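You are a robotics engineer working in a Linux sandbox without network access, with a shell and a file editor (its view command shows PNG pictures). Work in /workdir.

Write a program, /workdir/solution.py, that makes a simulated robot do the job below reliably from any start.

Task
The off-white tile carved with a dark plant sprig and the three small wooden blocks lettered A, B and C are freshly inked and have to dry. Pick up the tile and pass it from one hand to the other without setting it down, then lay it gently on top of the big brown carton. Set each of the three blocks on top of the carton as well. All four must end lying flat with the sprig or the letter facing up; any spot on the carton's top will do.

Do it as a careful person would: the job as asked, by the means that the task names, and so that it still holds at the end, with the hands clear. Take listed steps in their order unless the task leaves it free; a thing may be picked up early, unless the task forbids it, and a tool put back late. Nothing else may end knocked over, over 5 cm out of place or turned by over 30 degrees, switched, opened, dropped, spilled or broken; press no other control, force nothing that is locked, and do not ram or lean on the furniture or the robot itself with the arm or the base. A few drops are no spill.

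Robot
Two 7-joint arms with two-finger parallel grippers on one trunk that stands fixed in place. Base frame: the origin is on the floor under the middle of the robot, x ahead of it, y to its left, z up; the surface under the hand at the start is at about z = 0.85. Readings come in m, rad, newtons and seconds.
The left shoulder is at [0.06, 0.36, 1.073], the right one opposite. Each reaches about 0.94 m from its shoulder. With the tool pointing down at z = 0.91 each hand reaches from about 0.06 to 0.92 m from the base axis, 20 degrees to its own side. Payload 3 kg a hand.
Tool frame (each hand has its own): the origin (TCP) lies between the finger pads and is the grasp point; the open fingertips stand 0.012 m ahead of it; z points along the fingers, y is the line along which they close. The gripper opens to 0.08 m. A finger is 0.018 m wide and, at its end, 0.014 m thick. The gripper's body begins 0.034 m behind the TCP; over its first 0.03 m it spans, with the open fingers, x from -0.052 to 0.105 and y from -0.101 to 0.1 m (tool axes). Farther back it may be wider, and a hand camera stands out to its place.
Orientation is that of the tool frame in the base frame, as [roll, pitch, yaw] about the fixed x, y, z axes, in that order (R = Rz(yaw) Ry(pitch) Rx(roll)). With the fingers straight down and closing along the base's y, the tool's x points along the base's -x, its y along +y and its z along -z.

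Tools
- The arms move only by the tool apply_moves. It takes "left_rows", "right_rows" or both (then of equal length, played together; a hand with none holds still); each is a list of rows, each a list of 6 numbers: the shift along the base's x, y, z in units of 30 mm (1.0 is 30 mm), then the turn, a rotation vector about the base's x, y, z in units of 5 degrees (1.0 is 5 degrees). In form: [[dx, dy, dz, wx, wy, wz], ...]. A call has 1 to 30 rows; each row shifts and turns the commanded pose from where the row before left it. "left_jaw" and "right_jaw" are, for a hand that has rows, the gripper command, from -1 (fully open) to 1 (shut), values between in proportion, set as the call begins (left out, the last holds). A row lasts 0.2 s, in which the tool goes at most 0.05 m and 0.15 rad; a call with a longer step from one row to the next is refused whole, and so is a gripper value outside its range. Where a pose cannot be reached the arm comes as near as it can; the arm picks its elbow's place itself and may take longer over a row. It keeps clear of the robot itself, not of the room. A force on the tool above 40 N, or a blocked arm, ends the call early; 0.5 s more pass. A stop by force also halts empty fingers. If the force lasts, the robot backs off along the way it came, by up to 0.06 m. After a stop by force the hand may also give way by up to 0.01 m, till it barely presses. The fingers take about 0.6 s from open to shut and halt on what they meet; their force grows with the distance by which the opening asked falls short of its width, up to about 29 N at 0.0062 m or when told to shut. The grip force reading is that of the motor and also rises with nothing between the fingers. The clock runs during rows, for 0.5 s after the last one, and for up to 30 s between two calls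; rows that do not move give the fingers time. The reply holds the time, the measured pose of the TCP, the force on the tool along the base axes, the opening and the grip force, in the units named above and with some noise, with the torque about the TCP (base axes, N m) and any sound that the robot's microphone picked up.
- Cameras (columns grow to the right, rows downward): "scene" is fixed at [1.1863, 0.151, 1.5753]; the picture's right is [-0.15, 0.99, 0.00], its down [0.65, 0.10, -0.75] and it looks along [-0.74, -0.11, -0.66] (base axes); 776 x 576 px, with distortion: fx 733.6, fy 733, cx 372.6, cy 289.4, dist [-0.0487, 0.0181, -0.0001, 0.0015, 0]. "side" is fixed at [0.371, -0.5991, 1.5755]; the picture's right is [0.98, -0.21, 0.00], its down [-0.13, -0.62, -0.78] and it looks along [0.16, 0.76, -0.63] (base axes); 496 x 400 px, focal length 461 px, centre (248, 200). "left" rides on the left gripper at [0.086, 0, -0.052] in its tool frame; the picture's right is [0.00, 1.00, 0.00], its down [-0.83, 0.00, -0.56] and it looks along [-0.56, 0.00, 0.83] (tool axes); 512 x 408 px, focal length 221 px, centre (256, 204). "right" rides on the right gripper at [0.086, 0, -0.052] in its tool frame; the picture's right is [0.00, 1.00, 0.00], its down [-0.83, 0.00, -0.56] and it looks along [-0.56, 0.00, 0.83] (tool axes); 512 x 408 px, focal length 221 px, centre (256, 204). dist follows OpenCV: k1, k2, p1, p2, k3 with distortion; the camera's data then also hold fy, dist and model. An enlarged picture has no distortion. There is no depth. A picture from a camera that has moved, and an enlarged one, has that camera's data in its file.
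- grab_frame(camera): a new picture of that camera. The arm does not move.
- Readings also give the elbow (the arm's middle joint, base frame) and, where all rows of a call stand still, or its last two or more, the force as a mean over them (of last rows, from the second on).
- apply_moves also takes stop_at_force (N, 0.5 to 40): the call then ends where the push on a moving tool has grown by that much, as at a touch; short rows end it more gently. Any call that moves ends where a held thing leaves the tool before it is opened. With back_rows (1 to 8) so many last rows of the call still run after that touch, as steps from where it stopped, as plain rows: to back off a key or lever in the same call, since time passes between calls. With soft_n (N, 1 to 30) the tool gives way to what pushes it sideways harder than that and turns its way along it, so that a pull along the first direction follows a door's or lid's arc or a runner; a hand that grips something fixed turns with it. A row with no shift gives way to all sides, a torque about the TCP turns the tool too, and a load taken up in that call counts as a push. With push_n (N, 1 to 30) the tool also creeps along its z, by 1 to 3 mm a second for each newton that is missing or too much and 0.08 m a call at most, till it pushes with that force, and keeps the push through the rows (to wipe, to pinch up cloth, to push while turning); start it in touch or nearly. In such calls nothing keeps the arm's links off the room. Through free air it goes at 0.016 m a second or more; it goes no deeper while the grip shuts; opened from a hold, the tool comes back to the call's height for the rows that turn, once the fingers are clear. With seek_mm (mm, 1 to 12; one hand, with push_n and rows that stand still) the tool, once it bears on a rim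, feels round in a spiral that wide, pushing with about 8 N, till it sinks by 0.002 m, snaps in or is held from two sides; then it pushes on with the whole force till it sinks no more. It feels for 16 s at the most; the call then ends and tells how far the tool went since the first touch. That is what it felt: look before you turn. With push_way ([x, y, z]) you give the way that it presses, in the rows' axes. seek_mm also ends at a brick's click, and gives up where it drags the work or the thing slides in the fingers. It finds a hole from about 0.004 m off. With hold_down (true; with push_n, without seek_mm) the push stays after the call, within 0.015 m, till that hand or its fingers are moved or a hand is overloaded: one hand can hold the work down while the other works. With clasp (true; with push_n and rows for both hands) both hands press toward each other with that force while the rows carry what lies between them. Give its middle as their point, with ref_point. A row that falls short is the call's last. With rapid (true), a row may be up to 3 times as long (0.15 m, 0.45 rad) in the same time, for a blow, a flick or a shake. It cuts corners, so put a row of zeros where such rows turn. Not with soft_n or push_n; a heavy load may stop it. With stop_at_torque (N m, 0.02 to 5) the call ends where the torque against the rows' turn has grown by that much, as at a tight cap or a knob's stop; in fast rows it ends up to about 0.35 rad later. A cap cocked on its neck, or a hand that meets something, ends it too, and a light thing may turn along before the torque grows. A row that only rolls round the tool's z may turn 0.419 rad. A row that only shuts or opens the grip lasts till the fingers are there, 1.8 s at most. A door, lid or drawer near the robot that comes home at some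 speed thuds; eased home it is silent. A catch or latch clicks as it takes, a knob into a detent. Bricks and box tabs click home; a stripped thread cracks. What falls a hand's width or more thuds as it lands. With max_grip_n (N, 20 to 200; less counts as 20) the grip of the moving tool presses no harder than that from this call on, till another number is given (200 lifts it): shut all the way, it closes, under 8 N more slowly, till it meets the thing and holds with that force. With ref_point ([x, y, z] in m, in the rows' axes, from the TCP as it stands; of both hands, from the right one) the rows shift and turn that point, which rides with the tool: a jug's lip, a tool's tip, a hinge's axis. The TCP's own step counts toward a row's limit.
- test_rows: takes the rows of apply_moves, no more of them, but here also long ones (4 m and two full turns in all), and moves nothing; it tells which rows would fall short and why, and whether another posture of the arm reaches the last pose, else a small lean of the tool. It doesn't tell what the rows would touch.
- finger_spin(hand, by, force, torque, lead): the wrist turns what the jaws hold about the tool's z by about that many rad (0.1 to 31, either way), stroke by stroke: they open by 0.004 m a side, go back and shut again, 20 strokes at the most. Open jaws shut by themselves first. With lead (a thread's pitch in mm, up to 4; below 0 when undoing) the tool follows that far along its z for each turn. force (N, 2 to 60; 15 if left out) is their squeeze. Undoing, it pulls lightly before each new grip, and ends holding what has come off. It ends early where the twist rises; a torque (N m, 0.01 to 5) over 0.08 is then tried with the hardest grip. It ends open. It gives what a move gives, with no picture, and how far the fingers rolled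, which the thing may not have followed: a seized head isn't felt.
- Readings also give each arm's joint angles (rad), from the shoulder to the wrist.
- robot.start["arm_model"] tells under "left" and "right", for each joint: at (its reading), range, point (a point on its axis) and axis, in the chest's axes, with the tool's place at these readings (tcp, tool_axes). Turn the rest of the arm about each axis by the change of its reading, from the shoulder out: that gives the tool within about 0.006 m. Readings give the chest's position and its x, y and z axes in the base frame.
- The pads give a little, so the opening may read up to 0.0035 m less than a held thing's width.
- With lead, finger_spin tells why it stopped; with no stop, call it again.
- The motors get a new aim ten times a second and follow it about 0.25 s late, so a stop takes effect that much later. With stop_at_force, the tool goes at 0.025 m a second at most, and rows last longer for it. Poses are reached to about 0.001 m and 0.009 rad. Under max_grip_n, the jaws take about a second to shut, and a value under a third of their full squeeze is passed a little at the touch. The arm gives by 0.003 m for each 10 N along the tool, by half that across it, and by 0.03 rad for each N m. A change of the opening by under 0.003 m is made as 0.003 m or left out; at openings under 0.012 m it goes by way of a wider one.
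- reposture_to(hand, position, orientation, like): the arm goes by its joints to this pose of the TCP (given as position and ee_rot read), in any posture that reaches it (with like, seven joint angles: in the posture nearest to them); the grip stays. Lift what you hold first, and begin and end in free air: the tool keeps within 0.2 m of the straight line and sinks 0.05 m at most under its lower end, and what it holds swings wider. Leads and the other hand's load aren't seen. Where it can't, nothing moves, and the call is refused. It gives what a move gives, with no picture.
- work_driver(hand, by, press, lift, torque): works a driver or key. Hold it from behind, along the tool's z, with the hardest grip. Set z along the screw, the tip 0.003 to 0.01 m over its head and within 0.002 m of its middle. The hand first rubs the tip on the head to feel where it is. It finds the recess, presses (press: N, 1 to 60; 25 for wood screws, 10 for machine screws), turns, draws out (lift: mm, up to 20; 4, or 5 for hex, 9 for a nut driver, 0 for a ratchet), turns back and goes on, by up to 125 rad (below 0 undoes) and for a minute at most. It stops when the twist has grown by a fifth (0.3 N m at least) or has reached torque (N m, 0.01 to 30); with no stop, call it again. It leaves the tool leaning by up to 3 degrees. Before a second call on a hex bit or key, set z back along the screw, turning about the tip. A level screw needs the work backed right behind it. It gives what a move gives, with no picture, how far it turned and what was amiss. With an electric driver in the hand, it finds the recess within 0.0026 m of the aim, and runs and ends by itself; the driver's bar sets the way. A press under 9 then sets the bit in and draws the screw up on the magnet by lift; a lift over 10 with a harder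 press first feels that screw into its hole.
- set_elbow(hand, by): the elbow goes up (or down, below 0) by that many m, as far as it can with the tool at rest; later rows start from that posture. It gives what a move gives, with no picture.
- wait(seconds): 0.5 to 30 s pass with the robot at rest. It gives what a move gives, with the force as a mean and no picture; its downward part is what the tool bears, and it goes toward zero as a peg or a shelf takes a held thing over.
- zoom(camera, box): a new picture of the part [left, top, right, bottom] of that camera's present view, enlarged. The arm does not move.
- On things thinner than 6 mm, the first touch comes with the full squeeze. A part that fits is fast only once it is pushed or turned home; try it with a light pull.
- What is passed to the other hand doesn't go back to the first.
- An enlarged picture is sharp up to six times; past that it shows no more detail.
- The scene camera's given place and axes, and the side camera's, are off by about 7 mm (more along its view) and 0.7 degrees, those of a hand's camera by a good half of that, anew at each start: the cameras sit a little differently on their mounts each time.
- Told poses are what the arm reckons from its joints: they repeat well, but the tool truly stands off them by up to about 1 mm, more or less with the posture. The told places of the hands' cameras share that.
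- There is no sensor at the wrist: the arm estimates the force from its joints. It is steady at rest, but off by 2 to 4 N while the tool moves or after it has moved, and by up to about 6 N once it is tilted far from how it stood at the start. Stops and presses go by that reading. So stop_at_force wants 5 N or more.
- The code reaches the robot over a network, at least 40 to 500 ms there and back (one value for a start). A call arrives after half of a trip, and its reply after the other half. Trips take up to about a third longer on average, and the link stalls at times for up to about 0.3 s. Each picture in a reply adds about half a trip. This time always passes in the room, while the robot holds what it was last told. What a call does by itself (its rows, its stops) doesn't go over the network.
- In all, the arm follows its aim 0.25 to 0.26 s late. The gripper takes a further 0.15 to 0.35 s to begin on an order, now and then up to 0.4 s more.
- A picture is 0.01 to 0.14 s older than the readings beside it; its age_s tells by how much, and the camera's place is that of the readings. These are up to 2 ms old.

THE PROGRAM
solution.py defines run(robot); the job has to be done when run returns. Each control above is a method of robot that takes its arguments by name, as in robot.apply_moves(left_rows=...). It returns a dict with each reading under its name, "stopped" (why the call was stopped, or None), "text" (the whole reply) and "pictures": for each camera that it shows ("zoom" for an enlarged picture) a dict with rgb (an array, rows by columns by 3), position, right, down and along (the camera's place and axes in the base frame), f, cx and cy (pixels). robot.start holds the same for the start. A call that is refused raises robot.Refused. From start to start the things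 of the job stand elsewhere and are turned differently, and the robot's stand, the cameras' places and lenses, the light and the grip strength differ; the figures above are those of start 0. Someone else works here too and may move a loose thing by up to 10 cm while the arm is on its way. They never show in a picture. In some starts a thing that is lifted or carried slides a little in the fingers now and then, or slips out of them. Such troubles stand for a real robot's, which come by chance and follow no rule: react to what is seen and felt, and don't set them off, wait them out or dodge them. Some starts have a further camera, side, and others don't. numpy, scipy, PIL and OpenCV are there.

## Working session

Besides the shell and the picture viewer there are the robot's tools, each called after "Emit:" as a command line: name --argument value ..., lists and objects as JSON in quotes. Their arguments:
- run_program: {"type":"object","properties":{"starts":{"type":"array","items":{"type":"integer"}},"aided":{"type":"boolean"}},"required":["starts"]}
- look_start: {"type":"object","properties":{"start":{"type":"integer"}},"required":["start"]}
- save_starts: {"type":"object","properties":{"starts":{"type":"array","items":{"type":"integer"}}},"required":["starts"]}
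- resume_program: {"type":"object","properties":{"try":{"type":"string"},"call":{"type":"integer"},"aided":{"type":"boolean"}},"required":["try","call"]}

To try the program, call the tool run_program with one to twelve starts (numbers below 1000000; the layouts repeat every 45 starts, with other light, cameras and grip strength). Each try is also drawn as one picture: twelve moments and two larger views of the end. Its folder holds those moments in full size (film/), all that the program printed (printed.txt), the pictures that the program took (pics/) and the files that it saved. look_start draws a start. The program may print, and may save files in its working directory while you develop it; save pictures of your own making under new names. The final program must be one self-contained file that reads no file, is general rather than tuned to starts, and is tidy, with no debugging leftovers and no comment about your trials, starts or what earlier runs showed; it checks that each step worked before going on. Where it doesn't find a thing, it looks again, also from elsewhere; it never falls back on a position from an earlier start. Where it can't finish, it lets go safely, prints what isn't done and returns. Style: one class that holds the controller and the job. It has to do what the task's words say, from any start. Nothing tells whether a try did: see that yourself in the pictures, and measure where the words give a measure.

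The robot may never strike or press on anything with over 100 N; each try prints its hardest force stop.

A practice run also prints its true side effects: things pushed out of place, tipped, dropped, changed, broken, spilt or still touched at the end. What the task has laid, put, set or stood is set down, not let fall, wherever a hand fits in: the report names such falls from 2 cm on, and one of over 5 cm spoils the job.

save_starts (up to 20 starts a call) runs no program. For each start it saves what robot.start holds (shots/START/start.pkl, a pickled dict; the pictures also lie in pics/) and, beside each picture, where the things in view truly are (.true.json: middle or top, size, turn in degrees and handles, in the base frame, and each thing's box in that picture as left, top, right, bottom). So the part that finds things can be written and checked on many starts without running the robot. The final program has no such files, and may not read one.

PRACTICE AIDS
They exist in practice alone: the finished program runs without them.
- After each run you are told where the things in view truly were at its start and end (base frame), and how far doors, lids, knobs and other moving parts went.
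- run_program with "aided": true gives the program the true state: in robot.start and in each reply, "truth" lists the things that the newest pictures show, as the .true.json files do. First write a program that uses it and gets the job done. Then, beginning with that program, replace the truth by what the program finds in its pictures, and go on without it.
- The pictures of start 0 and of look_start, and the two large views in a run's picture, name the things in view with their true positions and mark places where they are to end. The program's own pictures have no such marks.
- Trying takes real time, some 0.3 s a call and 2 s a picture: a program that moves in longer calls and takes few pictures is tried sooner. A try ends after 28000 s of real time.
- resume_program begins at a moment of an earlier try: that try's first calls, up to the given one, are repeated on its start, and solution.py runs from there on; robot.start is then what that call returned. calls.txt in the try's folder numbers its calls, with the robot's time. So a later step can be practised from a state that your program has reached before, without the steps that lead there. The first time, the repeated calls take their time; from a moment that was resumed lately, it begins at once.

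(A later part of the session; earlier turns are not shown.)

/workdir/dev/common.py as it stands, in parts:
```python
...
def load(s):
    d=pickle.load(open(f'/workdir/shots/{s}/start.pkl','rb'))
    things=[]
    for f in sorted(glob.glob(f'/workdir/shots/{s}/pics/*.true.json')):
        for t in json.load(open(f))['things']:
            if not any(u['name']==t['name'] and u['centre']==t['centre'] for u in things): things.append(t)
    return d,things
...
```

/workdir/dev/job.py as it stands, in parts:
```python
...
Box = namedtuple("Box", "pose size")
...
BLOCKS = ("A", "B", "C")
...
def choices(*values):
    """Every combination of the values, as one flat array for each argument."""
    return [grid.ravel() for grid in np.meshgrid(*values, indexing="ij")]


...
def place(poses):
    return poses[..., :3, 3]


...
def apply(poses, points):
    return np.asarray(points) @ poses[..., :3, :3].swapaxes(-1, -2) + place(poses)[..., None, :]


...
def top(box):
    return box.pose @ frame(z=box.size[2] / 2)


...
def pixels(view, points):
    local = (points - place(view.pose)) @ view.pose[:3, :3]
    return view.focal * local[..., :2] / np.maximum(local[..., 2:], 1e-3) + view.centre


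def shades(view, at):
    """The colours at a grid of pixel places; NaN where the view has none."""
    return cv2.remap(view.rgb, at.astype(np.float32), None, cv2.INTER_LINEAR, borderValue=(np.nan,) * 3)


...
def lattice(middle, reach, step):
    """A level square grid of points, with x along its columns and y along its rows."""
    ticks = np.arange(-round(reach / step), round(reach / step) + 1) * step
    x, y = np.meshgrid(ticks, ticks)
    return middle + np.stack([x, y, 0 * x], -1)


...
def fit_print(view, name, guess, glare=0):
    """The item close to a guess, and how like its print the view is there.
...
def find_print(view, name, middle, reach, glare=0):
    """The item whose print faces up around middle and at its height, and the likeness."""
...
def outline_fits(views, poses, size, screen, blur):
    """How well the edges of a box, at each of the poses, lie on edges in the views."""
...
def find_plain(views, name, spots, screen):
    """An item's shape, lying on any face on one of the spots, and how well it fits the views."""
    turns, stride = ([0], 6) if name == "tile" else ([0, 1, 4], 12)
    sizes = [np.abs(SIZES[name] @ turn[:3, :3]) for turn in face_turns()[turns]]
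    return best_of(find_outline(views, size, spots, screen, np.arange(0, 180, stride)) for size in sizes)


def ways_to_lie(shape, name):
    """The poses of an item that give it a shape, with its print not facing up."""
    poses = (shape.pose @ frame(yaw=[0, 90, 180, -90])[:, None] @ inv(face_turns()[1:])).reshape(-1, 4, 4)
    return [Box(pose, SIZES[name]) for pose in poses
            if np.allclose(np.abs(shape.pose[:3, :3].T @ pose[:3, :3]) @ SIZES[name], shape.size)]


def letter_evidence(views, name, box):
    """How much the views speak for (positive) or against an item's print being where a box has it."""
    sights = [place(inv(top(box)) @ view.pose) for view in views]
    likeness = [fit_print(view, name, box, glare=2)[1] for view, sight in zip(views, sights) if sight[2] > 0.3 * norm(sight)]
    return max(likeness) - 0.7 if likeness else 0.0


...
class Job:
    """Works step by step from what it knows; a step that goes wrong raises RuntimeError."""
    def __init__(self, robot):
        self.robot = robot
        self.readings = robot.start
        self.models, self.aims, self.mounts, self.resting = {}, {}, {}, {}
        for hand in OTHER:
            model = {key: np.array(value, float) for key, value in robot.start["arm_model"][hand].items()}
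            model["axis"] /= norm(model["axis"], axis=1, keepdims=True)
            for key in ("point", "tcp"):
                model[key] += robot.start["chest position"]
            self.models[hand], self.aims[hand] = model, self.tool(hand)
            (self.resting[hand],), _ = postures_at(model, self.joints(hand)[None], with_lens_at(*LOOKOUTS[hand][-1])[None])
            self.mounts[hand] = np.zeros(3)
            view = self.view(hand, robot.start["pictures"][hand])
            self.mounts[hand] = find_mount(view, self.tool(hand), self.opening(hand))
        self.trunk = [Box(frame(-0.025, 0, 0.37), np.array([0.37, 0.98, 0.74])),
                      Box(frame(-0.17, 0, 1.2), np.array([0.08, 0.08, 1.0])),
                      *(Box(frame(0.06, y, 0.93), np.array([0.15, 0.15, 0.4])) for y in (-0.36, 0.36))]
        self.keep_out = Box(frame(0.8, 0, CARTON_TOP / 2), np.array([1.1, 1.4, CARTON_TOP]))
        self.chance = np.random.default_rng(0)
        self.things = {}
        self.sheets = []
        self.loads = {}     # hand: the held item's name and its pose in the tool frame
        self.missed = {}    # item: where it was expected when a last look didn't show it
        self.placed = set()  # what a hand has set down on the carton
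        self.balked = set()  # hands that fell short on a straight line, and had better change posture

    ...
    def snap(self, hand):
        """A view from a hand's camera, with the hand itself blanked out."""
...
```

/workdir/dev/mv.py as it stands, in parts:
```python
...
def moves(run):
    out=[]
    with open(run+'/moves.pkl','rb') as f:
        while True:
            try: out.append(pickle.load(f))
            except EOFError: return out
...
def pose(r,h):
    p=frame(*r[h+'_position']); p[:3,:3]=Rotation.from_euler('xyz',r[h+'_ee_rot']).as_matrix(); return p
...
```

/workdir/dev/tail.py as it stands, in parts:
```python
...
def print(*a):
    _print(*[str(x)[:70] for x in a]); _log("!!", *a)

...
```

View /workdir/runs/023_start194/film.png

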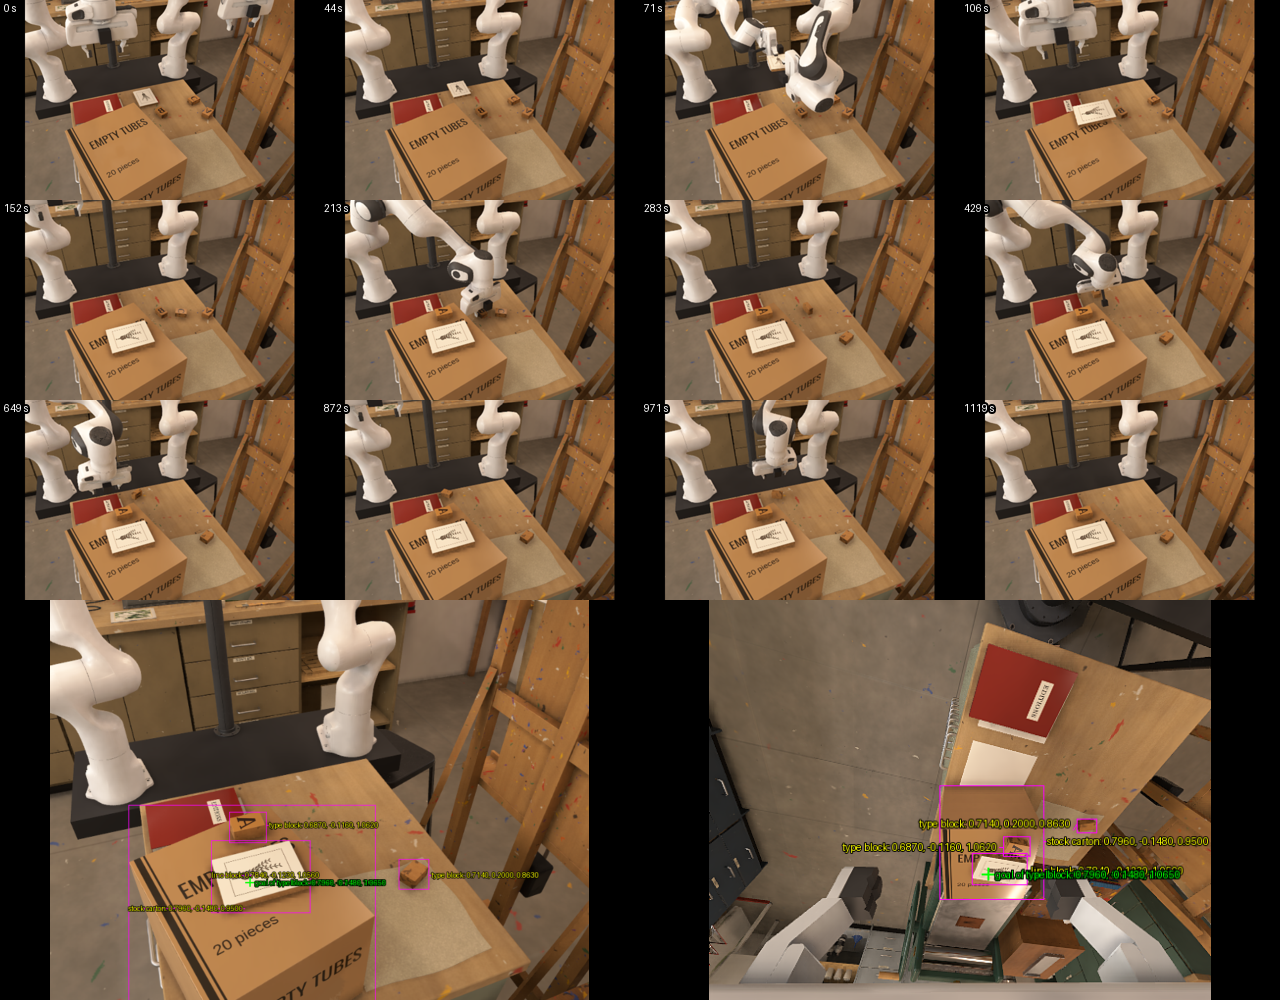

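```bash
cd /workdir; sed -n '/^\[232\]/,$p' runs/023_start194/debug.txt | grep -v "^  (call\|swing\|^\[.*survey" | sed 's/carton ([^)]*); book ([^)]*); table ([^)]*); tile ([^)]*); A ([^)]*);//; s/stop=stopped in row/stop/; s/{.stop_at_force.: /{/' | cut -c1-150 | head -120
```

```text
[232] examine ['B']
!! B doesn't lie with its print up
     C (0.5478,0.1649,0.8615,150.0); B (0.5115,0.1261,0.8670,96.8)
[256] move_block []
    notice C (0.5494,0.1668,0.8615,151.1) d=3 L=0.95; B (0.5120,0.1251,0.8670,96.5) d=1 L=0.02
    right {10} open=None -> w=0.0559 at [0.5509 0.1671 0.8681] F=[ 0.4  1.5 -0.2] stop=
    right {} open=0 -> w=0.0334 at [0.5509 0.167  0.8683] F=[ 0.1  1.  -0.5] stop=
[274] set_block ['right']
    SLIP 134 right [0.541 0.156 1.041] [ 3.14  0.   -2.08] stopped in row 5 (ri of 28 [-0.08 -0.09  0.76  0.    0.    0.  ]
!! Trouble: C slipped out of the right hand
[294] examine ['B']
!! B doesn't lie with its print up
[325] examine ['C']
!! C doesn't lie with its print up
     B (0.7180,0.1953,0.8615,-156.2); C (0.5076,0.1184,0.8670,97.7)
[341] move_block []
    notice C (0.5076,0.1183,0.8670,98.5) d=1 L=0.44; B (0.7203,0.1984,0.8615,-154.0) d=4 L=0.53
    left {10} open=None -> w=0.0716 at [0.5078 0.1083 0.873 ] F=[ 0.5 -1.6  0. ] stop=
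    left {} open=0 -> w=0.0495 at [0.5078 0.1084 0.873 ] F=[ 0.5 -1.7  0.2] stop=
[362] set_block ['left']
    left {6} open=None -> w=0.0495 at [0.3557 0.0177 0.8729] F=[ 0.  -0.8  2.6] stop 12 (left hand): the force on the tool changed by as muc
    left {} open=0.07150000000000001 -> w=0.0716 at [0.3557 0.0177 0.8729] F=[-0.2 -0.9  1.8] stop=
    notice C unseen
[382] examine ['C']
!! C doesn't lie with its print up
[392] move_block []
    notice C (0.3610,0.0171,0.8615,-179.8) d=0 L=0.07; B unseen
    right {10} open=None -> w=0.0558 at [0.36   0.0275 0.8683] F=[ 3.3  1.5 -0.3] stop=
    right {} open=0 -> w=0.0334 at [0.36   0.0275 0.8683] F=[ 3.3  1.5 -0.4] stop=
[417] set_block ['right']
    SLIP 190 right [0.365 0.018 0.904] [-3.14  0.62  0.  ] stopped in row 4 (ri of 4 [0 0 0 0 0 0]
!! Trouble: C slipped out of the right hand
    right {} open=0.08 -> w=0.0796 at [ 0.4429 -0.3179  1.3683] F=[ 0.   0.  -0.3] stop=
[449] examine ['B']
!! B doesn't lie with its print up
[478] examine ['C']
!! C doesn't lie with its print up
     B (0.7181,0.1943,0.8615,-156.3); C (0.3425,0.0154,0.8615,-90.3)
[492] move_block []
    notice C (0.3422,0.0154,0.8615,-89.4) d=1 L=0.01; B unseen
    right {10} open=None -> w=0.0717 at [0.3423 0.025  0.8682] F=[2.1 1.2 1.2] stop=
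    right {} open=0 -> w=0.0495 at [0.3423 0.025  0.8681] F=[2.3 1.2 1.2] stop=
[519] set_block ['right']
    right {6} open=None -> w=0.0495 at [0.356  0.0158 0.8772] F=[-2.5  0.2  1.5] stop 13 (right hand): the force on the tool changed by as mu
    right {} open=0.07150000000000001 -> w=0.0716 at [0.3553 0.0149 0.8771] F=[-3.1  0.   0.9] stop=
[538] examine ['C']
[552] move_block []
    notice B (0.7186,0.1945,0.8615,-157.5) d=1 L=0.49
    left {10} open=None -> w=0.0555 at [0.7152 0.2022 0.8674] F=[-2.3  1.8  3.2] stop=
    left {} open=0 -> w=0.0338 at [0.7151 0.2023 0.8674] F=[-2.4  1.9  2.5] stop=
    SLIP 244 left [0.714 0.203 0.947] [ 3.14 -0.87 -1.18] stopped in row 5 (le of 5 [0 0 0 0 0 0]
!! Trouble: B slipped out of the left hand
[587] examine ['B']
!! B doesn't lie with its print up
[612] examine ['C']
[637] examine ['C']
[683] examine ['C']
[714] examine ['C']
!! C doesn't lie with its print up
     B (0.7157,0.1991,0.8615,-153.3); C (0.3588,0.0152,0.8670,-148.6)
[729] move_block []
    notice C (0.3572,0.0191,0.8670,-148.7) d=4 L=0.47; B unseen
    right {10} open=None -> w=0.0716 at [0.3638 0.0235 0.8731] F=[ 4.1 -0.5 -0.7] stop=
    right {} open=0 -> w=0.0495 at [0.3638 0.0234 0.8731] F=[ 4.1 -0.5 -0.6] stop=
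[754] set_block ['right']
    right {6} open=None -> w=0.0495 at [0.355  0.0159 0.8721] F=[-3.8 -0.4  1.7] stop 13 (right hand): the force on the tool changed by as mu
    right {} open=0.07150000000000001 -> w=0.0716 at [0.3549 0.0152 0.872 ] F=[-4.5 -1.1  0.1] stop=
    notice C unseen
[771] examine ['C']
!! C doesn't lie with its print up
[787] move_block []
    notice C (0.3603,0.0174,0.8615,-149.8) d=0 L=0.52; B unseen
    left {10} open=None -> w=0.0720 at [0.3686 0.0224 0.867 ] F=[0.9 1.1 0.5] stop=
    left {} open=0 -> w=0.0496 at [0.3685 0.0224 0.867 ] F=[0.8 1.2 0.4] stop=
[805] set_block ['left']
    left {6} open=None -> w=0.0496 at [0.3572 0.0164 0.8771] F=[1.8 0.2 1.7] stop 12 (left hand): the force on the tool changed by as muc
    left {} open=0.0716 -> w=0.0716 at [0.3572 0.0165 0.8771] F=[1.5 0.5 0.8] stop=
[819] examine ['C']
!! C doesn't lie with its print up
[829] move_block []
    left {} open=0.08 -> w=0.0796 at [0.3555 0.38   1.3339] F=[ 1.  -1.1 -1.9] stop=
    notice C (0.3602,0.0169,0.8670,29.8) d=1 L=0.48; B unseen
    right {10} open=None -> w=0.0716 at [0.3675 0.0218 0.8729] F=[ 3.6  0.  -0.1] stop=
    right {} open=0 -> w=0.0495 at [0.3675 0.0218 0.8731] F=[ 3.4 -0.2 -0.1] stop=
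[856] set_block ['right']
    SLIP 351 right [0.363 0.017 0.927] [ 2.96  0.29 -0.85] stopped in row 24 (r of 29 [-0.01 -0.01 -0.04  0.63 -0.    0.71]
!! Trouble: C slipped out of the right hand
[881] examine ['B']
!! B doesn't lie with its print up
[909] examine ['C']
!! C doesn't lie with its print up
     B (0.7154,0.1989,0.8615,-153.3); C (0.3313,-0.0275,0.8615,-44.7)
[926] move_block []
    notice C (0.3323,-0.0282,0.8615,-45.8) d=1 L=0.51; B unseen
    right {10} open=None -> w=0.0720 at [ 0.3277 -0.0235  0.8675] F=[-0.2  0.1  1.1] stop=
    right {} open=0 -> w=0.0496 at [ 0.3277 -0.0235  0.8674] F=[0.  0.1 1.2] stop=
[946] set_block ['right']
    right {6} open=None -> w=0.0496 at [0.3659 0.0148 0.8737] F=[ 1.7 -1.6 -0.2] stop 14 (right hand): the force on the tool changed by as mu
    right {} open=0.0716 -> w=0.0716 at [0.3659 0.0148 0.8738] F=[ 2.  -1.8 -0.9] stop=
[959] examine ['C']
    right {} open=0.08 -> w=0.0796 at [ 0.4425 -0.3182  1.3679] F=[0.2 1.  0.1] stop=
!! C doesn't lie with its print up
[977] move_block []
    left {} open=0.08 -> w=0.0796 at [0.3555 0.38   1.3338] F=[ 0.6 -1.3 -1. ] stop=
    notice C unseen; B unseen
!! Trouble: C doesn't show where it was
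[1013] examine ['B']
!! B doesn't lie with its print up
[1040] examine ['C']
[1070] examine ['C']
!! C doesn't lie with its print up
     B (0.7155,0.1991,0.8615,-153.4); C (0.3631,0.0166,0.8670,150.4)
[1086] move_block []
    notice C unseen; B unseen
    right {10} open=None -> w=0.0716 at [0.3712 0.0135 0.8732] F=[ 2.3 -1.4 -0.6] stop=
    right {} open=0 -> w=0.0495 at [0.3712 0.0135 0.8735] F=[ 2.1 -1.3 -0.4] stop=
[1110] set_block ['right']
    SLIP 445 right [0.371 0.015 1.131] [ 3.14 -0.88  2.64] stopped in row 9 (ri of 30 [0 0 0 0 0 0]
!! Trouble: C slipped out of the right hand
!! Not on the carton as asked: B, C
```

```bash
cd /workdir; ls runs/023_start194/pics | wc -l; ls runs/023_start194/pics | sed -n 1,6p; head -c 600 runs/023_start194/pics/$(ls runs/023_start194/pics | grep json | sed -n 30p); echo; grep -n grab runs/023_start194/calls.txt | awk '{printf "%s | ", $0}' | cut -c1-300; cat dev/sheet.py; ls runs/023_start194 | head -60 | tr '\n' ' '
```

```text
272
000_left.json
000_left.png
000_right.json
000_right.png
000_scene.json
000_scene.png
{"position": [0.5003, -0.2405, 1.4207], "right": [-0.0018, 1.0, -0.0016], "down": [0.9116, 0.0024, 0.411], "along": [0.411, -0.0007, -0.9116], "f": 220.7, "cx": 256.0, "cy": 204.0, "age_s": 0.041}
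4:4 6.9 s grab_frame | 6:6 8.7 s grab_frame | 8:8 11.5 s grab_frame | 10:10 13.4 s grab_frame | 12:12 15.6 s grab_frame | 14:14 21.1 s grab_frame | 16:16 30.6 s grab_frame | 20:20 40.0 s grab_frame | 23:23 51.0 s grab_frame | 29:29 63.5 s grab_frame | 38:38 82.1 s grab_frame | 40:40 88.5 s grab_fram
import sys,glob,cv2,numpy as np
d=sys.argv[1]; pats=sys.argv[2:] or ['*']
fs=sorted(f for p in pats for f in glob.glob(f'{d}/pics/{p}.png') if '/000_' not in f)
ims=[]
for f in fs:
    im=cv2.resize(cv2.imread(f),(480,376),interpolation=cv2.INTER_AREA); cv2.putText(im,f.split('/')[-1][:-4],(4,18),0,0.6,(0,255,255),2); ims.append(im)
n=min(4,len(ims))
while len(ims)%n: ims.append(np.zeros_like(ims[0]))
cv2.imwrite('/workdir/dev/o.png',np.vstack([np.hstack(ims[i:i+n]) for i in range(0,len(ims),n)]))
calls.txt debug.txt film film.png moves.pkl pics printed.txt solution.py state_126.pkl state_14.pkl state_160.pkl state_180.pkl state_20.pkl state_218.pkl state_238.pkl state_26.pkl state_303.pkl state_324.pkl state_341.pkl state_36.pkl state_377.pkl state_400.pkl state_437.pkl state_47.pkl state_57.pkl state_80.pkl state_96.pkl 
```

```bash
cd /workdir; ls runs/023_start194/pics | grep png | tr '\n' ' ' | cut -c1-1900; echo; grep grab runs/023_start194/calls.txt | awk '{printf "%s:%d ", $1,$2}'; python - <<'EOF'
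import pickle
f=open('/workdir/runs/023_start194/moves.pkl','rb')
while True:
    try: n,k,a,keep,text=pickle.load(f)
    except EOFError: break
    if n in (107,190): print(n,k,keep['right_grip_width'],text[:900]); print()
EOF
```

```text
000_left.png 000_right.png 000_scene.png 000_side.png 005_right.png 007_right.png 010_left.png 012_left.png 014_left.png 017_left.png 020_left.png 025_left.png 030_left.png 038_left.png 050_right.png 053_right.png 062_right.png 066_right.png 072_right.png 075_right.png 081_left.png 094_right.png 096_right.png 098_left.png 100_left.png 103_left.png 106_left.png 122_left.png 130_right.png 140_right.png 143_right.png 145_left.png 147_left.png 149_left.png 152_left.png 154_left.png 156_left.png 160_right.png 171_right.png 173_right.png 175_left.png 177_left.png 179_left.png 182_left.png 184_left.png 186_left.png 189_left.png 192_left.png 194_left.png 197_left.png 210_left.png 212_left.png 214_left.png 216_left.png 220_right.png 235_right.png 237_right.png 239_left.png 241_left.png 243_left.png 247_left.png 249_left.png 251_left.png 253_left.png 255_left.png 257_left.png 261_right.png 275_left.png 277_left.png 279_left.png 281_left.png 291_right.png 293_right.png 295_left.png 297_left.png 299_left.png 302_left.png 304_left.png 306_left.png 309_right.png 311_right.png 314_right.png 316_right.png 318_right.png 321_left.png 323_left.png 325_left.png 327_left.png 331_right.png 333_right.png 336_right.png 338_right.png 341_right.png 344_left.png 346_left.png 348_left.png 352_right.png 363_right.png 366_left.png 369_left.png 371_left.png 373_left.png 384_left.png 386_left.png 389_left.png 394_right.png 405_right.png 407_right.png 409_left.png 411_left.png 413_left.png 415_left.png 417_left.png 419_left.png 423_right.png 425_right.png 427_right.png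 430_right.png 447_left.png 449_left.png 451_left.png 456_right.png 461_right.png 463_right.png 465_left.png 467_left.png 469_left.png 472_left.png 474_left.png 476_left.png 479_right.png 481_right.png 485_left.png 487_left.png 489_left.png 493_right.png 

4:6 6:8 8:11 10:13 12:15 14:21 16:30 20:40 23:51 29:63 38:82 40:88 47:98 50:110 54:120 57:123 62:133 72:151 74:153 76:156 78:158 80:160 82:169 96:192 103:207 112:223 114:224 116:227 118:229 120:231 122:249 124:251 126:255 129:266 139:285 141:287 143:289 145:291 147:293 149:316 151:320 153:325 155:333 158:337 160:341 162:354 174:382 176:385 178:387 180:391 183:410 197:440 199:441 201:444 203:446 205:448 208:470 210:473 212:478 214:486 216:488 218:492 221:512 234:546 236:550 238:552 240:561 249:578 251:580 253:582 255:584 257:586 259:605 261:607 263:611 266:634 268:636 270:649 272:651 274:655 277:664 279:666 281:679 283:683 286:698 288:700 291:703 293:708 296:714 299:723 301:725 303:729 306:746 317:771 320:780 322:784 324:786 326:797 337:822 339:824 341:828 346:848 356:872 358:874 360:877 362:878 364:881 366:903 368:905 370:909 373:919 375:921 377:925 380:939 396:971 398:973 400:977 405:995 410:1004 412:1006 414:1009 416:1011 418:1013 420:1033 422:1036 424:1040 427:1067 429:1070 433:1080 435:1082 437:1086 440:1102 107 apply_moves 0.0025 time: 214.2
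left_position: [0.3555, 0.38, 1.3339]
left_ee_rot: [3.14, -0.175, -3.141]
left_ft_force: [3.5, -0.6, -2.0]
left_wrist_torque: [-0.05, 0.59, -0.04]
left_grip_width: 0.0796
left_gripper_force: 0.1
left_joint angles: [-0.016, -0.593, -0.024, 1.922, -0.024, 1.986, -0.044]
left_elbow: [-0.0479, 0.3601, 1.3808]
right_position: [0.5175, 0.0824, 0.9485]
right_ee_rot: [-3.136, 0.002, -2.822]
right_ft_force: [0.2, 0.5, 0.1]
right_wrist_torque: [-0.03, 0.0, -0.02]
right_grip_width: 0.0025
right_gripper_force: 0.2
right_joint angles: [0.492, 0.414, 0.304, 1.852, -0.161, 0.899, 0.553]
right_elbow: [0.2241, -0.244, 1.331]
right joints allow a turn about the tool's z of: [1.571, -4.712]
chest position: [-0.0003, 0.0, 1.073]
chest axes: [[1.0, 0.0, 0.0001], [0.0, 1.0, 0.0], [-0.0001, 0.0, 1.0]]
stopped in row 5 (right hand): the held thing left the tool; the commanded pose is now the measure

190 apply_moves 0.0236 time: 426.7
left_position: [0.3554, 0.3804, 1.3336]
left_ee_rot: [-3.135, -0.171, 3.142]
left_ft_force: [1.0, -1.8, -1.2]
left_wrist_torque: [0.49, 0.14, -0.15]
left_grip_width: 0.0795
left_gripper_force: 0.1
left_joint angles: [-0.262, -0.602, 0.119, 1.925, 0.049, 1.984, -0.155]
left_elbow: [-0.0452, 0.3221, 1.3801]
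right_position: [0.3654, 0.0178, 0.9043]
right_ee_rot: [-3.141, 0.616, 0.004]
right_ft_force: [1.6, -1.6, -0.3]
right_wrist_torque: [-0.08, 0.29, 0.17]
right_grip_width: 0.0236
right_gripper_force: 0.0
right_joint angles: [0.003, 0.426, 0.778, 2.112, 0.145, 1.169, -2.428]
right_elbow: [0.2438, -0.301, 1.3369]
right joints allow a turn about the tool's z of: [4.712, -1.92]
chest position: [-0.0002, 0.0, 1.073]
chest axes: [[1.0, 0.0, 0.0], [0.0, 1.0, 0.0], [0.0, 0.0, 1.0]]
stopped in row 4 (right hand): the held thing left the tool; the commanded pose is now the measured one
```

```bash
cd /workdir/dev; cat > rv.py <<'EOF'
import pickle,glob,json,cv2,numpy as np,types
import job
from job import *
np.set_printoptions(precision=3,suppress=True,linewidth=200)
def moves(run):
    f=open(f'/workdir/runs/{run}/moves.pkl','rb'); out=[]
    while True:
        try: out.append(pickle.load(f))
        except EOFError: return out
def state(run,n):
    s=pickle.load(open(f'/workdir/runs/{run}/state_{n}.pkl','rb'))
    s['things']={k:Box(*v) for k,v in s['things'].items()}; s['trunk']=[Box(*b) for b in s['trunk']]; s['keep_out']=Box(*s['keep_out']); s['sheets']=[Box(*b) for b in s['sheets']]
    return s
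def jobat(run,n):
    J=Job.__new__(Job); J.balked=set(); J.__dict__.update(state(run,n))
    J.readings=[m for m in moves(run) if m[0]<=n and 'left_position' in m[3]][-1][3]
    return J
def views(run):
    ms=moves(run); pics=[p for p in sorted(glob.glob(f'/workdir/runs/{run}/pics/*.png')) if '/000_' not in p]
    n0=min(int(p.split('_')[-1][:-4]) for p in glob.glob(f'/workdir/runs/{run}/state_*.pkl'))
    J=jobat(run,n0); out={}; pics=iter(pics)
    for n,k,a,keep,_ in ms:
        if 'left_position' in keep: J.readings=keep
        if k=='grab_frame':
            p=next(pics); h=a['camera']; assert h in p
            pic=json.load(open(p[:-3]+'json')); pic['rgb']=cv2.imread(p)[...,::-1].copy(); pic['position']=np.array(pic['position'])
            J.robot=types.SimpleNamespace(grab_frame=lambda camera:{'pictures':{camera:pic}}); J.loads={}
            out[n]=J.snap(h)
    return out
def crops(rows,name='o.png',reach=0.05,side=200):
    ims=[]
    for row in rows:
        r=[]
        for v,pt,label,*boxes in row:
            c=pixels(v,np.array([pt]))[0]; h=reach*v.focal/norm(pt-place(v.pose)); k=side/2/h
            M=np.array([[k,0,side/2-k*c[0]],[0,k,side/2-k*c[1]]])
            im=cv2.warpAffine(np.nan_to_num(v.rgb),M,(side,side),flags=cv2.INTER_CUBIC).clip(0,255).astype(np.uint8)[...,::-1].copy()
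            for b in boxes:
                for q in pixels(v,apply(b.pose,np.array(choices(*[[-.5,.5]]*3)).T*b.size)): cv2.circle(im,tuple(np.rint(M@[*q,1]).astype(int).tolist()),2,(0,255,0),-1)
            cv2.putText(im,str(label),(3,14),0,0.45,(0,255,255),1); r.append(im)
        ims.append(r)
    w=max(map(len,ims))
    cv2.imwrite(name,np.vstack([np.hstack(r+[np.zeros((side,side,3),np.uint8)]*(w-len(r))) for r in ims]))
EOF
cat > t40.py <<'EOF'
from rv import *
V=views('023_start194')
G=[((122,124,126),(0.5115,0.1261,0.867)),((149,151,153),(0.718,0.1953,0.8615)),((155,158,160),(0.5076,0.1184,0.867)),((176,178,180),(0.361,0.017,0.8615)),((214,216,218),(0.3425,0.0154,0.8615)),((234,236,238),(0.356,0.0154,0.867)),((299,301,303),(0.3588,0.0152,0.867)),((320,322,324),(0.36,0.017,0.8615)),((337,339,341),(0.36,0.017,0.867)),((396,398,400),(0.363,0.017,0.867))]
rows=[[(V[n],np.array(p),n) for n in ns] for ns,p in G]
crops([a+b for a,b in zip(rows[::2],rows[1::2])])
EOF
python t40.py
```

```text
(no output)
```

View /workdir/dev/o.png

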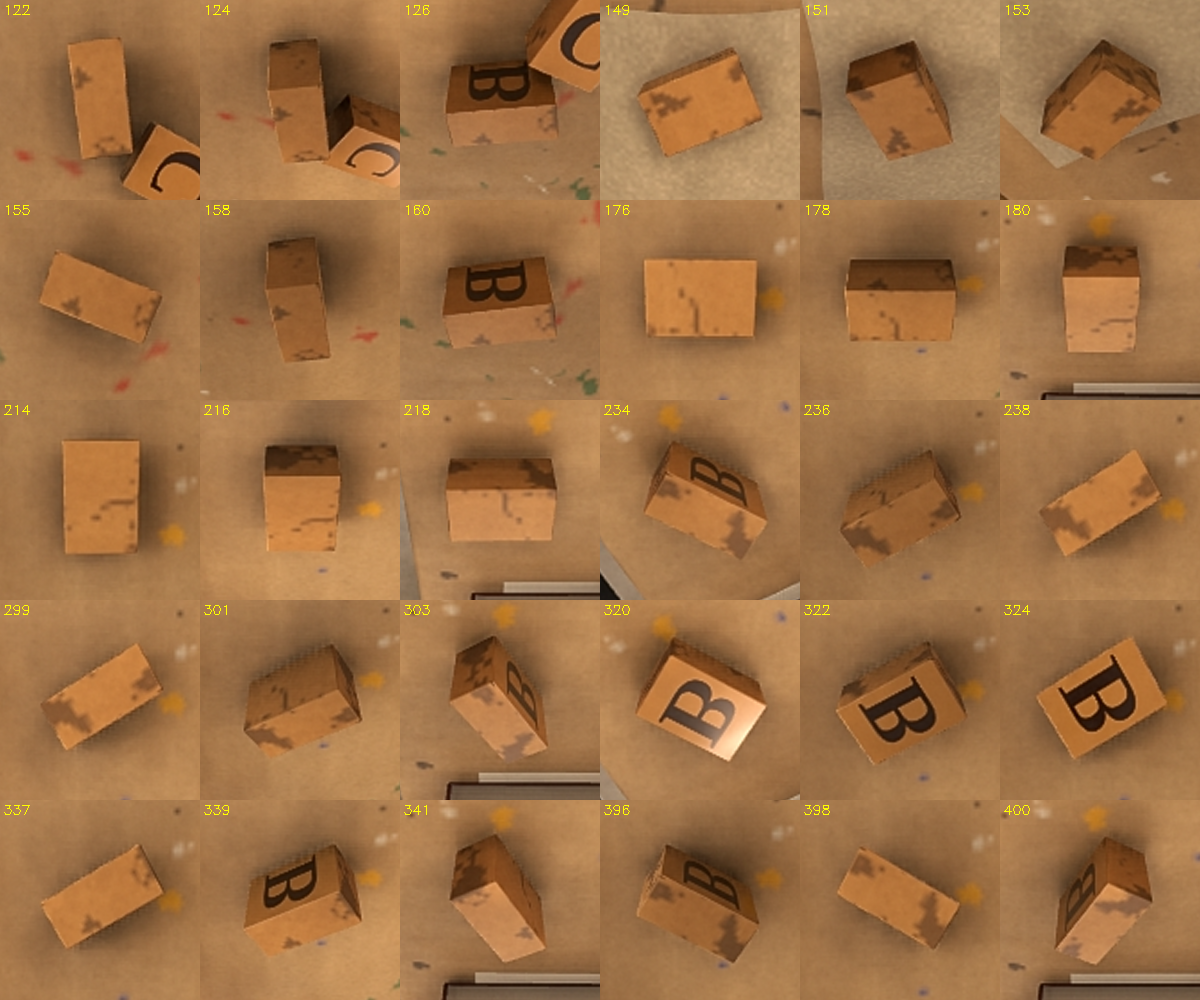

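```bash
cd /workdir; f() { sed 's/stop=stopped in row/stop/; s/{.stop_at_force.: /{/' | cut -c1-${1:-170}; }; sed -n '/call 80/,/call 96/p' runs/023_start194/debug.txt | f; echo ---206; sed -n '1,/C doesn.t show/p' runs/023_start206/debug.txt | grep -v "swing" | f 210 | head -40; echo ---203; grep -B6 -A3 "Trouble" runs/023_start203/debug.txt | f; echo ---200; grep -B8 -A6 "no safe" runs/023_start200/debug.txt | f
```

```text
  (call 80)
[160] move_block []
    notice A (0.5905,0.2761,0.8615,-148.5) d=3 L=0.98; B unseen; C (0.5477,0.1634,0.8615,150.1) d=2 L=0.96
    left {10} open=None -> w=0.0720 at [0.5928 0.2774 0.8668] F=[ 0.4  0.2 -0.3] stop=
    left {} open=0 -> w=0.0496 at [0.5928 0.2774 0.8669] F=[ 0.3  0.2 -0.3] stop=
[177] set_block ['left']
[177] swing ['left']
    left {6} open=None -> w=0.0496 at [ 0.6844 -0.1158  1.0671] F=[ 0.4 -0.4  1.6] stop 13 (left hand): the force on the tool changed by as muc
    left {} open=0.0716 -> w=0.0716 at [ 0.6844 -0.1158  1.067 ] F=[ 0.6 -0.9  0.3] stop=
    notice A (0.6870,-0.1164,1.0615,-0.4) d=1 L=0.98
  (call 96)
---206
[0] survey []
    carton (0.7981,-0.0990,0.9500,-86.8); book (0.3999,-0.1307,0.8590,-0.2); table (0.6224,0.0488,0.4250,0.1); tile (0.3488,0.2422,0.8560,159.5); A (0.6720,0.3291,0.8615,-89.6); B (0.5403,0.0219,0.8615,-68.3); 
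  (call 14)
[20] pick_tile []
[20] push_tile []
[20] push []
    notice tile (0.3479,0.2426,0.8560,159.1) d=1 L=0.92; A (0.6720,0.3291,0.8615,-89.6) d=0 L=0.96; B unseen; C unseen
    right {10} open=None -> w=0.0750 at [0.3989 0.268  0.874 ] F=[1.2 0.8 1.8] stop 4 (right hand): the force on the tool changed by as muc
!! Trouble: the right hand was stopped: stopped in row 4 (right hand): the force on the tool changed by as much as was asked; the commanded pose now lies on the row's line, as far along as the tool got
[43] survey []
    carton (0.7977,-0.0990,0.9500,-86.7); book (0.3998,-0.1307,0.8590,-0.3); table (0.6224,0.0488,0.4250,0.1); tile (0.3769,0.1666,0.8560,156.8); A (0.6720,0.3292,0.8615,-90.0); B (0.5404,0.0219,0.8615,-68.0); 
  (call 31)
[58] pick_tile []
[58] push_tile []
[58] push []
    notice tile unseen; A (0.6720,0.3292,0.8615,-90.0) d=0 L=0.96; B unseen; C unseen
!! Trouble: tile doesn't show where it was
[77] survey []
    carton (0.7979,-0.0995,0.9500,-86.9); book (0.3998,-0.1309,0.8590,-0.1); table (0.6224,0.0488,0.4250,0.1); tile (0.3768,0.1665,0.8560,157.1); A (0.6721,0.3294,0.8615,-88.8); B (0.5403,0.0218,0.8615,-67.9); 
  (call 45)
[91] pick_tile []
[91] push_tile []
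[91] push []
    notice tile (0.3753,0.1685,0.8560,157.5) d=2 L=0.88; A (0.6721,0.3294,0.8615,-88.8) d=0 L=0.96; B unseen; C unseen
    right {10} open=None -> w=0.0439 at [0.3347 0.1319 0.8656] F=[1.3 2.5 1.3] stop=
    notice tile unseen
[119] locate ['tile']
    notice tile (0.3309,0.0601,0.8560,158.3) d=25 L=0.90
  (call 56)
[127] pick_tile []
[127] push_tile []
[127] push []
    notice tile (0.3301,0.0595,0.8560,158.5) d=1 L=0.92; A unseen; B unseen; C (0.4208,0.0333,0.8615,-62.5) d=2 L=0.90
    left {10} open=None -> w=0.0439 at [0.3622 0.0482 0.8651] F=[0.5 1.  0. ] stop=
    notice tile (0.3124,0.0670,0.8560,159.5) d=1 L=0.93
  (call 62)
[140] pick_tile []
    notice tile (0.3124,0.0670,0.8560,159.5) d=0 L=0.88; A (0.6721,0.3294,0.8615,-88.8) d=0 L=0.89; B (0.5403,0.0218,0.8615,-67.9) d=0 L=0.89; C (0.4208,0.0333,0.8615,-62.5) d=0 L=0.89
    right {10} open=None -> w=0.0439 at [0.2632 0.0451 0.8564] F=[-1.2 -4.4 -1.4] stop=
    right {} open=0 -> w=0.0118 at [0.2632 0.0451 0.8563] F=[-1.3 -4.4 -1.5] stop=
---203
[126] move_block []
    notice C (0.4718,0.2272,0.8615,4.2) d=1 L=0.97; A (0.6052,0.1729,0.8615,-68.5) d=1 L=0.96; B (0.5322,0.2514,0.8615,86.4) d=1 L=0.95
    left {10} open=None -> w=0.0717 at [0.4743 0.2267 0.8678] F=[-1.   1.2  0.4] stop=
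    left {} open=0 -> w=0.0495 at [0.4744 0.2267 0.8678] F=[-1.   1.2  0.5] stop=
[140] set_block ['left']
[140] swing ['left']
!! Trouble: the left arm didn't take its posture: out of reach
  (call 65)
[144] set_block ['left']
    left {6} open=None -> w=0.0495 at [ 0.6343 -0.2017  1.0679] F=[ 0.7 -0.1  1.2] stop 13 (left hand): the force on the tool changed by as muc
---200
!! Trouble: C slipped out of the right hand
[255] survey []
[272] examine ['A']
    carton (0.7908,-0.1571,0.9500,10.1); book (0.4433,-0.1823,0.8590,-0.2); table (0.6685,-0.0042,0.4250,-0.8); tile (0.9558,0.0090,0.8560,-134.0); B (0.7642,-0.2418,1.06
  (call 122)
[300] pick_tile []
[300] push_tile []
[300] push []
!! Trouble: no safe way for the right hand
[300] survey []
[321] examine ['A']
    carton (0.7908,-0.1572,0.9500,10.2); book (0.4433,-0.1824,0.8590,-0.3); table (0.6685,-0.0042,0.4250,-0.8); tile (0.7446,-0.1253,1.0560,-140.3); B (0.7639,-0.2418,1.0
  (call 135)
[347] move_block []
    notice C (0.4237,0.0181,0.8615,102.3) d=5 L=0.92
```

```bash
cd /workdir/dev; cat > t41.py <<'EOF'
from rv import *
ms=moves('023_start203')
for n,k,a,keep,text in ms:
    if 61<=n<=66 and k=='reposture_to': print(n,np.array(a['like']),np.array(keep['left_joint angles']),np.array(a['position']),np.array(keep['left_position']),keep['stopped'],text.split('\n')[-1][:200])
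    elif n in(62,63): print(n,k,keep.get('left_joint angles'))
V=views('023_start200'); J=jobat('023_start200',122); T=jobat('023_start200',135).things['tile']
for n in [n for n in V if 107<n<119]:
    v=V[n]; print(n,end=' ')
    for under in('table','carton'):
        box=J.things[under]; f,l=find_print(v,'tile',place(top(box))+[0,0,0.012],norm(box.size[:2])/2); print(under,place(f.pose) if f else 0,round(l,2),end=' ')
    print(round(fit_print(v,'tile',T)[1],2))
W=views('023_start206'); print([n for n in W if 30<n<57])
t=jobat('023_start206',31).things['tile']; ns=[n for n in W if 31<n<57]
rows=[[(W[n],place(t.pose),n,t) for n in (ns[0],ns[-3],ns[-2])],[(V[n],place(T.pose),n,T) for n in V if 107<n<119][:5]]
crops(rows,reach=0.14,side=240)
EOF
python t41.py
```

```text
62 apply_moves [0.332, 0.148, -0.044, 2.442, 0.129, 0.799, 0.257]
63 apply_moves [0.326, -0.024, -0.045, 2.405, 0.099, 1.007, 0.29]
64 [ 0.785  0.001 -0.332  2.207 -0.166  1.206 -0.456] [ 0.405  0.002  0.047  2.208 -0.168  1.206 -0.454] [0.495 0.178 1.006] [0.495 0.178 1.005] None chest axes: [[1.0, -0.0001, 0.0], [0.0001, 1.0, 0.0], [0.0, 0.0, 1.0]]
112 table [ 0.879 -0.043  0.856] 0.81 carton [ 0.749 -0.119  1.056] 0.92 0.92
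114 table [0.956 0.009 0.856] 0.85 carton [ 0.747 -0.121  1.056] 0.93 0.93
116 table [0.608 0.467 0.856] 0.64 carton [0.651 0.011 1.056] -0.0 -0.0
118 table [0.412 0.04  0.856] 0.65 carton [ 0.547 -0.089  1.056] -0.0 -0.0
[31, 33, 37, 39, 41, 43, 45, 48, 53, 56]
```

View /workdir/dev/o.png

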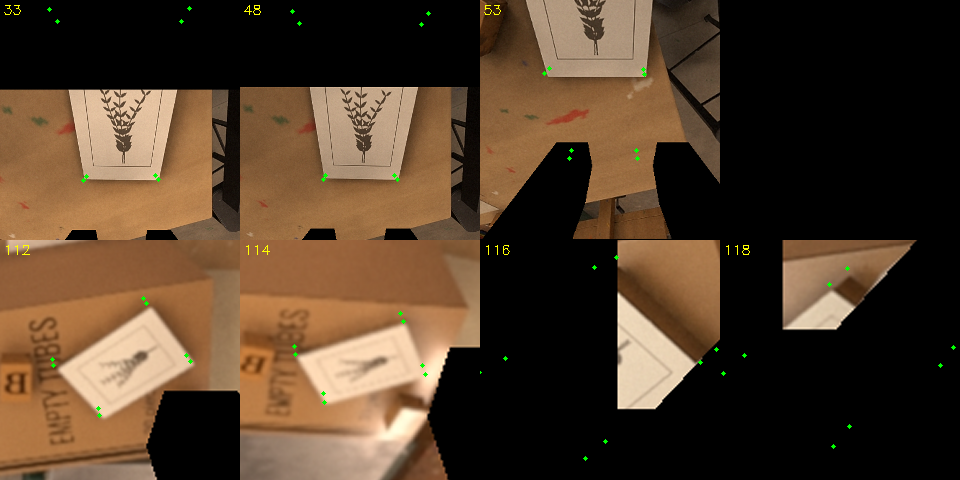

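```bash
cd /workdir/dev; cat > t42.py <<'EOF'
from rv import *
import time
V=views('023_start194'); J=jobat('023_start194',238); carton=J.things['carton']
G=[((122,124,126),(0.5115,0.1261)),((149,151,153),(0.718,0.1953)),((155,158,160),(0.5076,0.1184)),((176,178,180),(0.361,0.017)),((214,216,218),(0.3425,0.0154)),((234,236,238),(0.356,0.0154)),((266,268),(0.356,0.0154)),((299,301,303),(0.3588,0.0152)),((320,322,324),(0.36,0.017)),((337,339,341),(0.36,0.017)),((396,398,400),(0.363,0.017)),((405,),(0.363,0.017)),((440,),(0.363,0.017))]
rows=[]
for ns,p in G:
    vs=[V[n] for n in ns]; spot=np.array([*p,0.85])
    t=time.time(); shape,fit=find_plain(vs,'B',lattice(spot,0.024,0.003).reshape(-1,3),carton)
    ev=sorted([(round(letter_evidence(vs,o,b),2),o,b.pose[:3,2].round(1).tolist()) for o in BLOCKS for b in ways_to_lie(shape,o)])[::-1][:3]
    print(ns,place(shape.pose),shape.size,round(fit,2),[round(outline_fits([v],shape.pose[None],shape.size,carton,0)[0],2) for v in vs],ev)
    if ns[0] in (234,405,440,266): rows+=[(V[n],place(shape.pose),n,shape) for n in ns]
crops([rows[:4],rows[4:]],side=240)
print([n for n in V if 246<n<304])
EOF
python t42.py | sed 's/np.float64//g; s/np.float32//g' | cut -c1-220
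```

```text
(122, 124, 126) [0.512 0.126 0.867] [0.023 0.05  0.034] 0.69 [(0.7), (0.73), (0.51)] [(0.0, 'C', [0.1, -1.0, 0.0]), (0.0, 'C', [0.1, -1.0, 0.0]), (0.0, 'B', [0.1, -1.0, 0.0])]
(149, 151, 153) [0.718 0.195 0.861] [0.034 0.05  0.023] 0.68 [(0.7), (0.74), (0.5)] [(0.0, 'C', [0.0, 0.0, -1.0]), (0.0, 'C', [-0.0, -0.0, -1.0]), (0.0, 'B', [0.0, 0.0, -1.0])]
(155, 158, 160) [0.508 0.118 0.867] [0.023 0.05  0.034] 0.72 [(0.7), (0.68), (0.64)] [((0.25), 'B', [-0.1, 1.0, 0.0]), ((0.01), 'B', [-0.1, 1.0, 0.0]), (0.0, 'C', [0.1, -1.0, 0.0])]
(176, 178, 180) [0.361 0.017 0.861] [0.034 0.05  0.023] 0.78 [(0.77), (0.7), (0.72)] [(0.0, 'C', [0.0, -0.0, -1.0]), (0.0, 'C', [-0.0, 0.0, -1.0]), (0.0, 'B', [0.0, -0.0, -1.0])]
(214, 216, 218) [0.342 0.015 0.861] [0.034 0.05  0.023] 0.77 [(0.77), (0.66), (0.73)] [(0.0, 'C', [0.0, 0.0, -1.0]), (0.0, 'C', [-0.0, -0.0, -1.0]), (0.0, 'B', [0.0, 0.0, -1.0])]
(234, 236, 238) [0.356 0.02  0.867] [0.023 0.05  0.034] 0.48 [(0.44), (0.43), (0.5)] [((0.25), 'B', [0.8, 0.5, 0.0]), ((-0.01), 'B', [0.8, 0.5, 0.0]), ((-0.16), 'A', [0.8, 0.5, 0.0])]
(266, 268) [0.358 0.015 0.867] [0.023 0.05  0.034] 0.62 [(0.58), (0.6)] [(0.0, 'C', [0.9, 0.5, 0.0]), (0.0, 'C', [0.9, 0.5, 0.0]), (0.0, 'B', [0.9, 0.5, 0.0])]
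(299, 301, 303) [0.359 0.015 0.867] [0.023 0.05  0.034] 0.75 [(0.66), (0.74), (0.69)] [((0.24), 'B', [0.9, 0.5, 0.0]), ((0.02), 'B', [0.9, 0.5, 0.0]), ((-0.16), 'A', [0.9, 0.5, 0.0])]
(320, 322, 324) [0.36  0.018 0.861] [0.034 0.05  0.023] 0.77 [(0.78), (0.61), (0.79)] [(0.0, 'C', [0.0, 0.0, -1.0]), (0.0, 'C', [-0.0, -0.0, -1.0]), (0.0, 'B', [0.0, 0.0, -1.0])]
(337, 339, 341) [0.36  0.017 0.867] [0.023 0.05  0.034] 0.8 [(0.75), (0.73), (0.77)] [((0.26), 'B', [-0.9, -0.5, 0.0]), ((0.02), 'B', [-0.9, -0.5, 0.0]), (0.0, 'C', [0.9, 0.5, 0.0])]
(396, 398, 400) [0.363 0.016 0.867] [0.023 0.05  0.034] 0.69 [(0.56), (0.61), (0.75)] [((0.23), 'B', [-0.9, 0.5, 0.0]), (0.0, 'C', [0.9, -0.5, 0.0]), (0.0, 'C', [0.9, -0.5, 0.0])]
(405,) [0.364 0.017 0.867] [0.023 0.05  0.034] 0.72 [(0.72)] [(0.0, 'C', [0.9, -0.5, 0.0]), (0.0, 'C', [0.9, -0.5, 0.0]), (0.0, 'C', [-0.9, 0.5, 0.0])]
(440,) [0.344 0.03  0.867] [0.023 0.05  0.034] 0.47 [(0.47)] [(0.0, 'C', [0.9, -0.5, 0.0]), (0.0, 'C', [0.9, -0.5, 0.0]), (0.0, 'C', [-0.9, 0.5, 0.0])]
[249, 251, 253, 255, 257, 259, 261, 263, 266, 268, 270, 272, 274, 277, 279, 281, 283, 286, 288, 291, 293, 296, 299, 301, 303]
```

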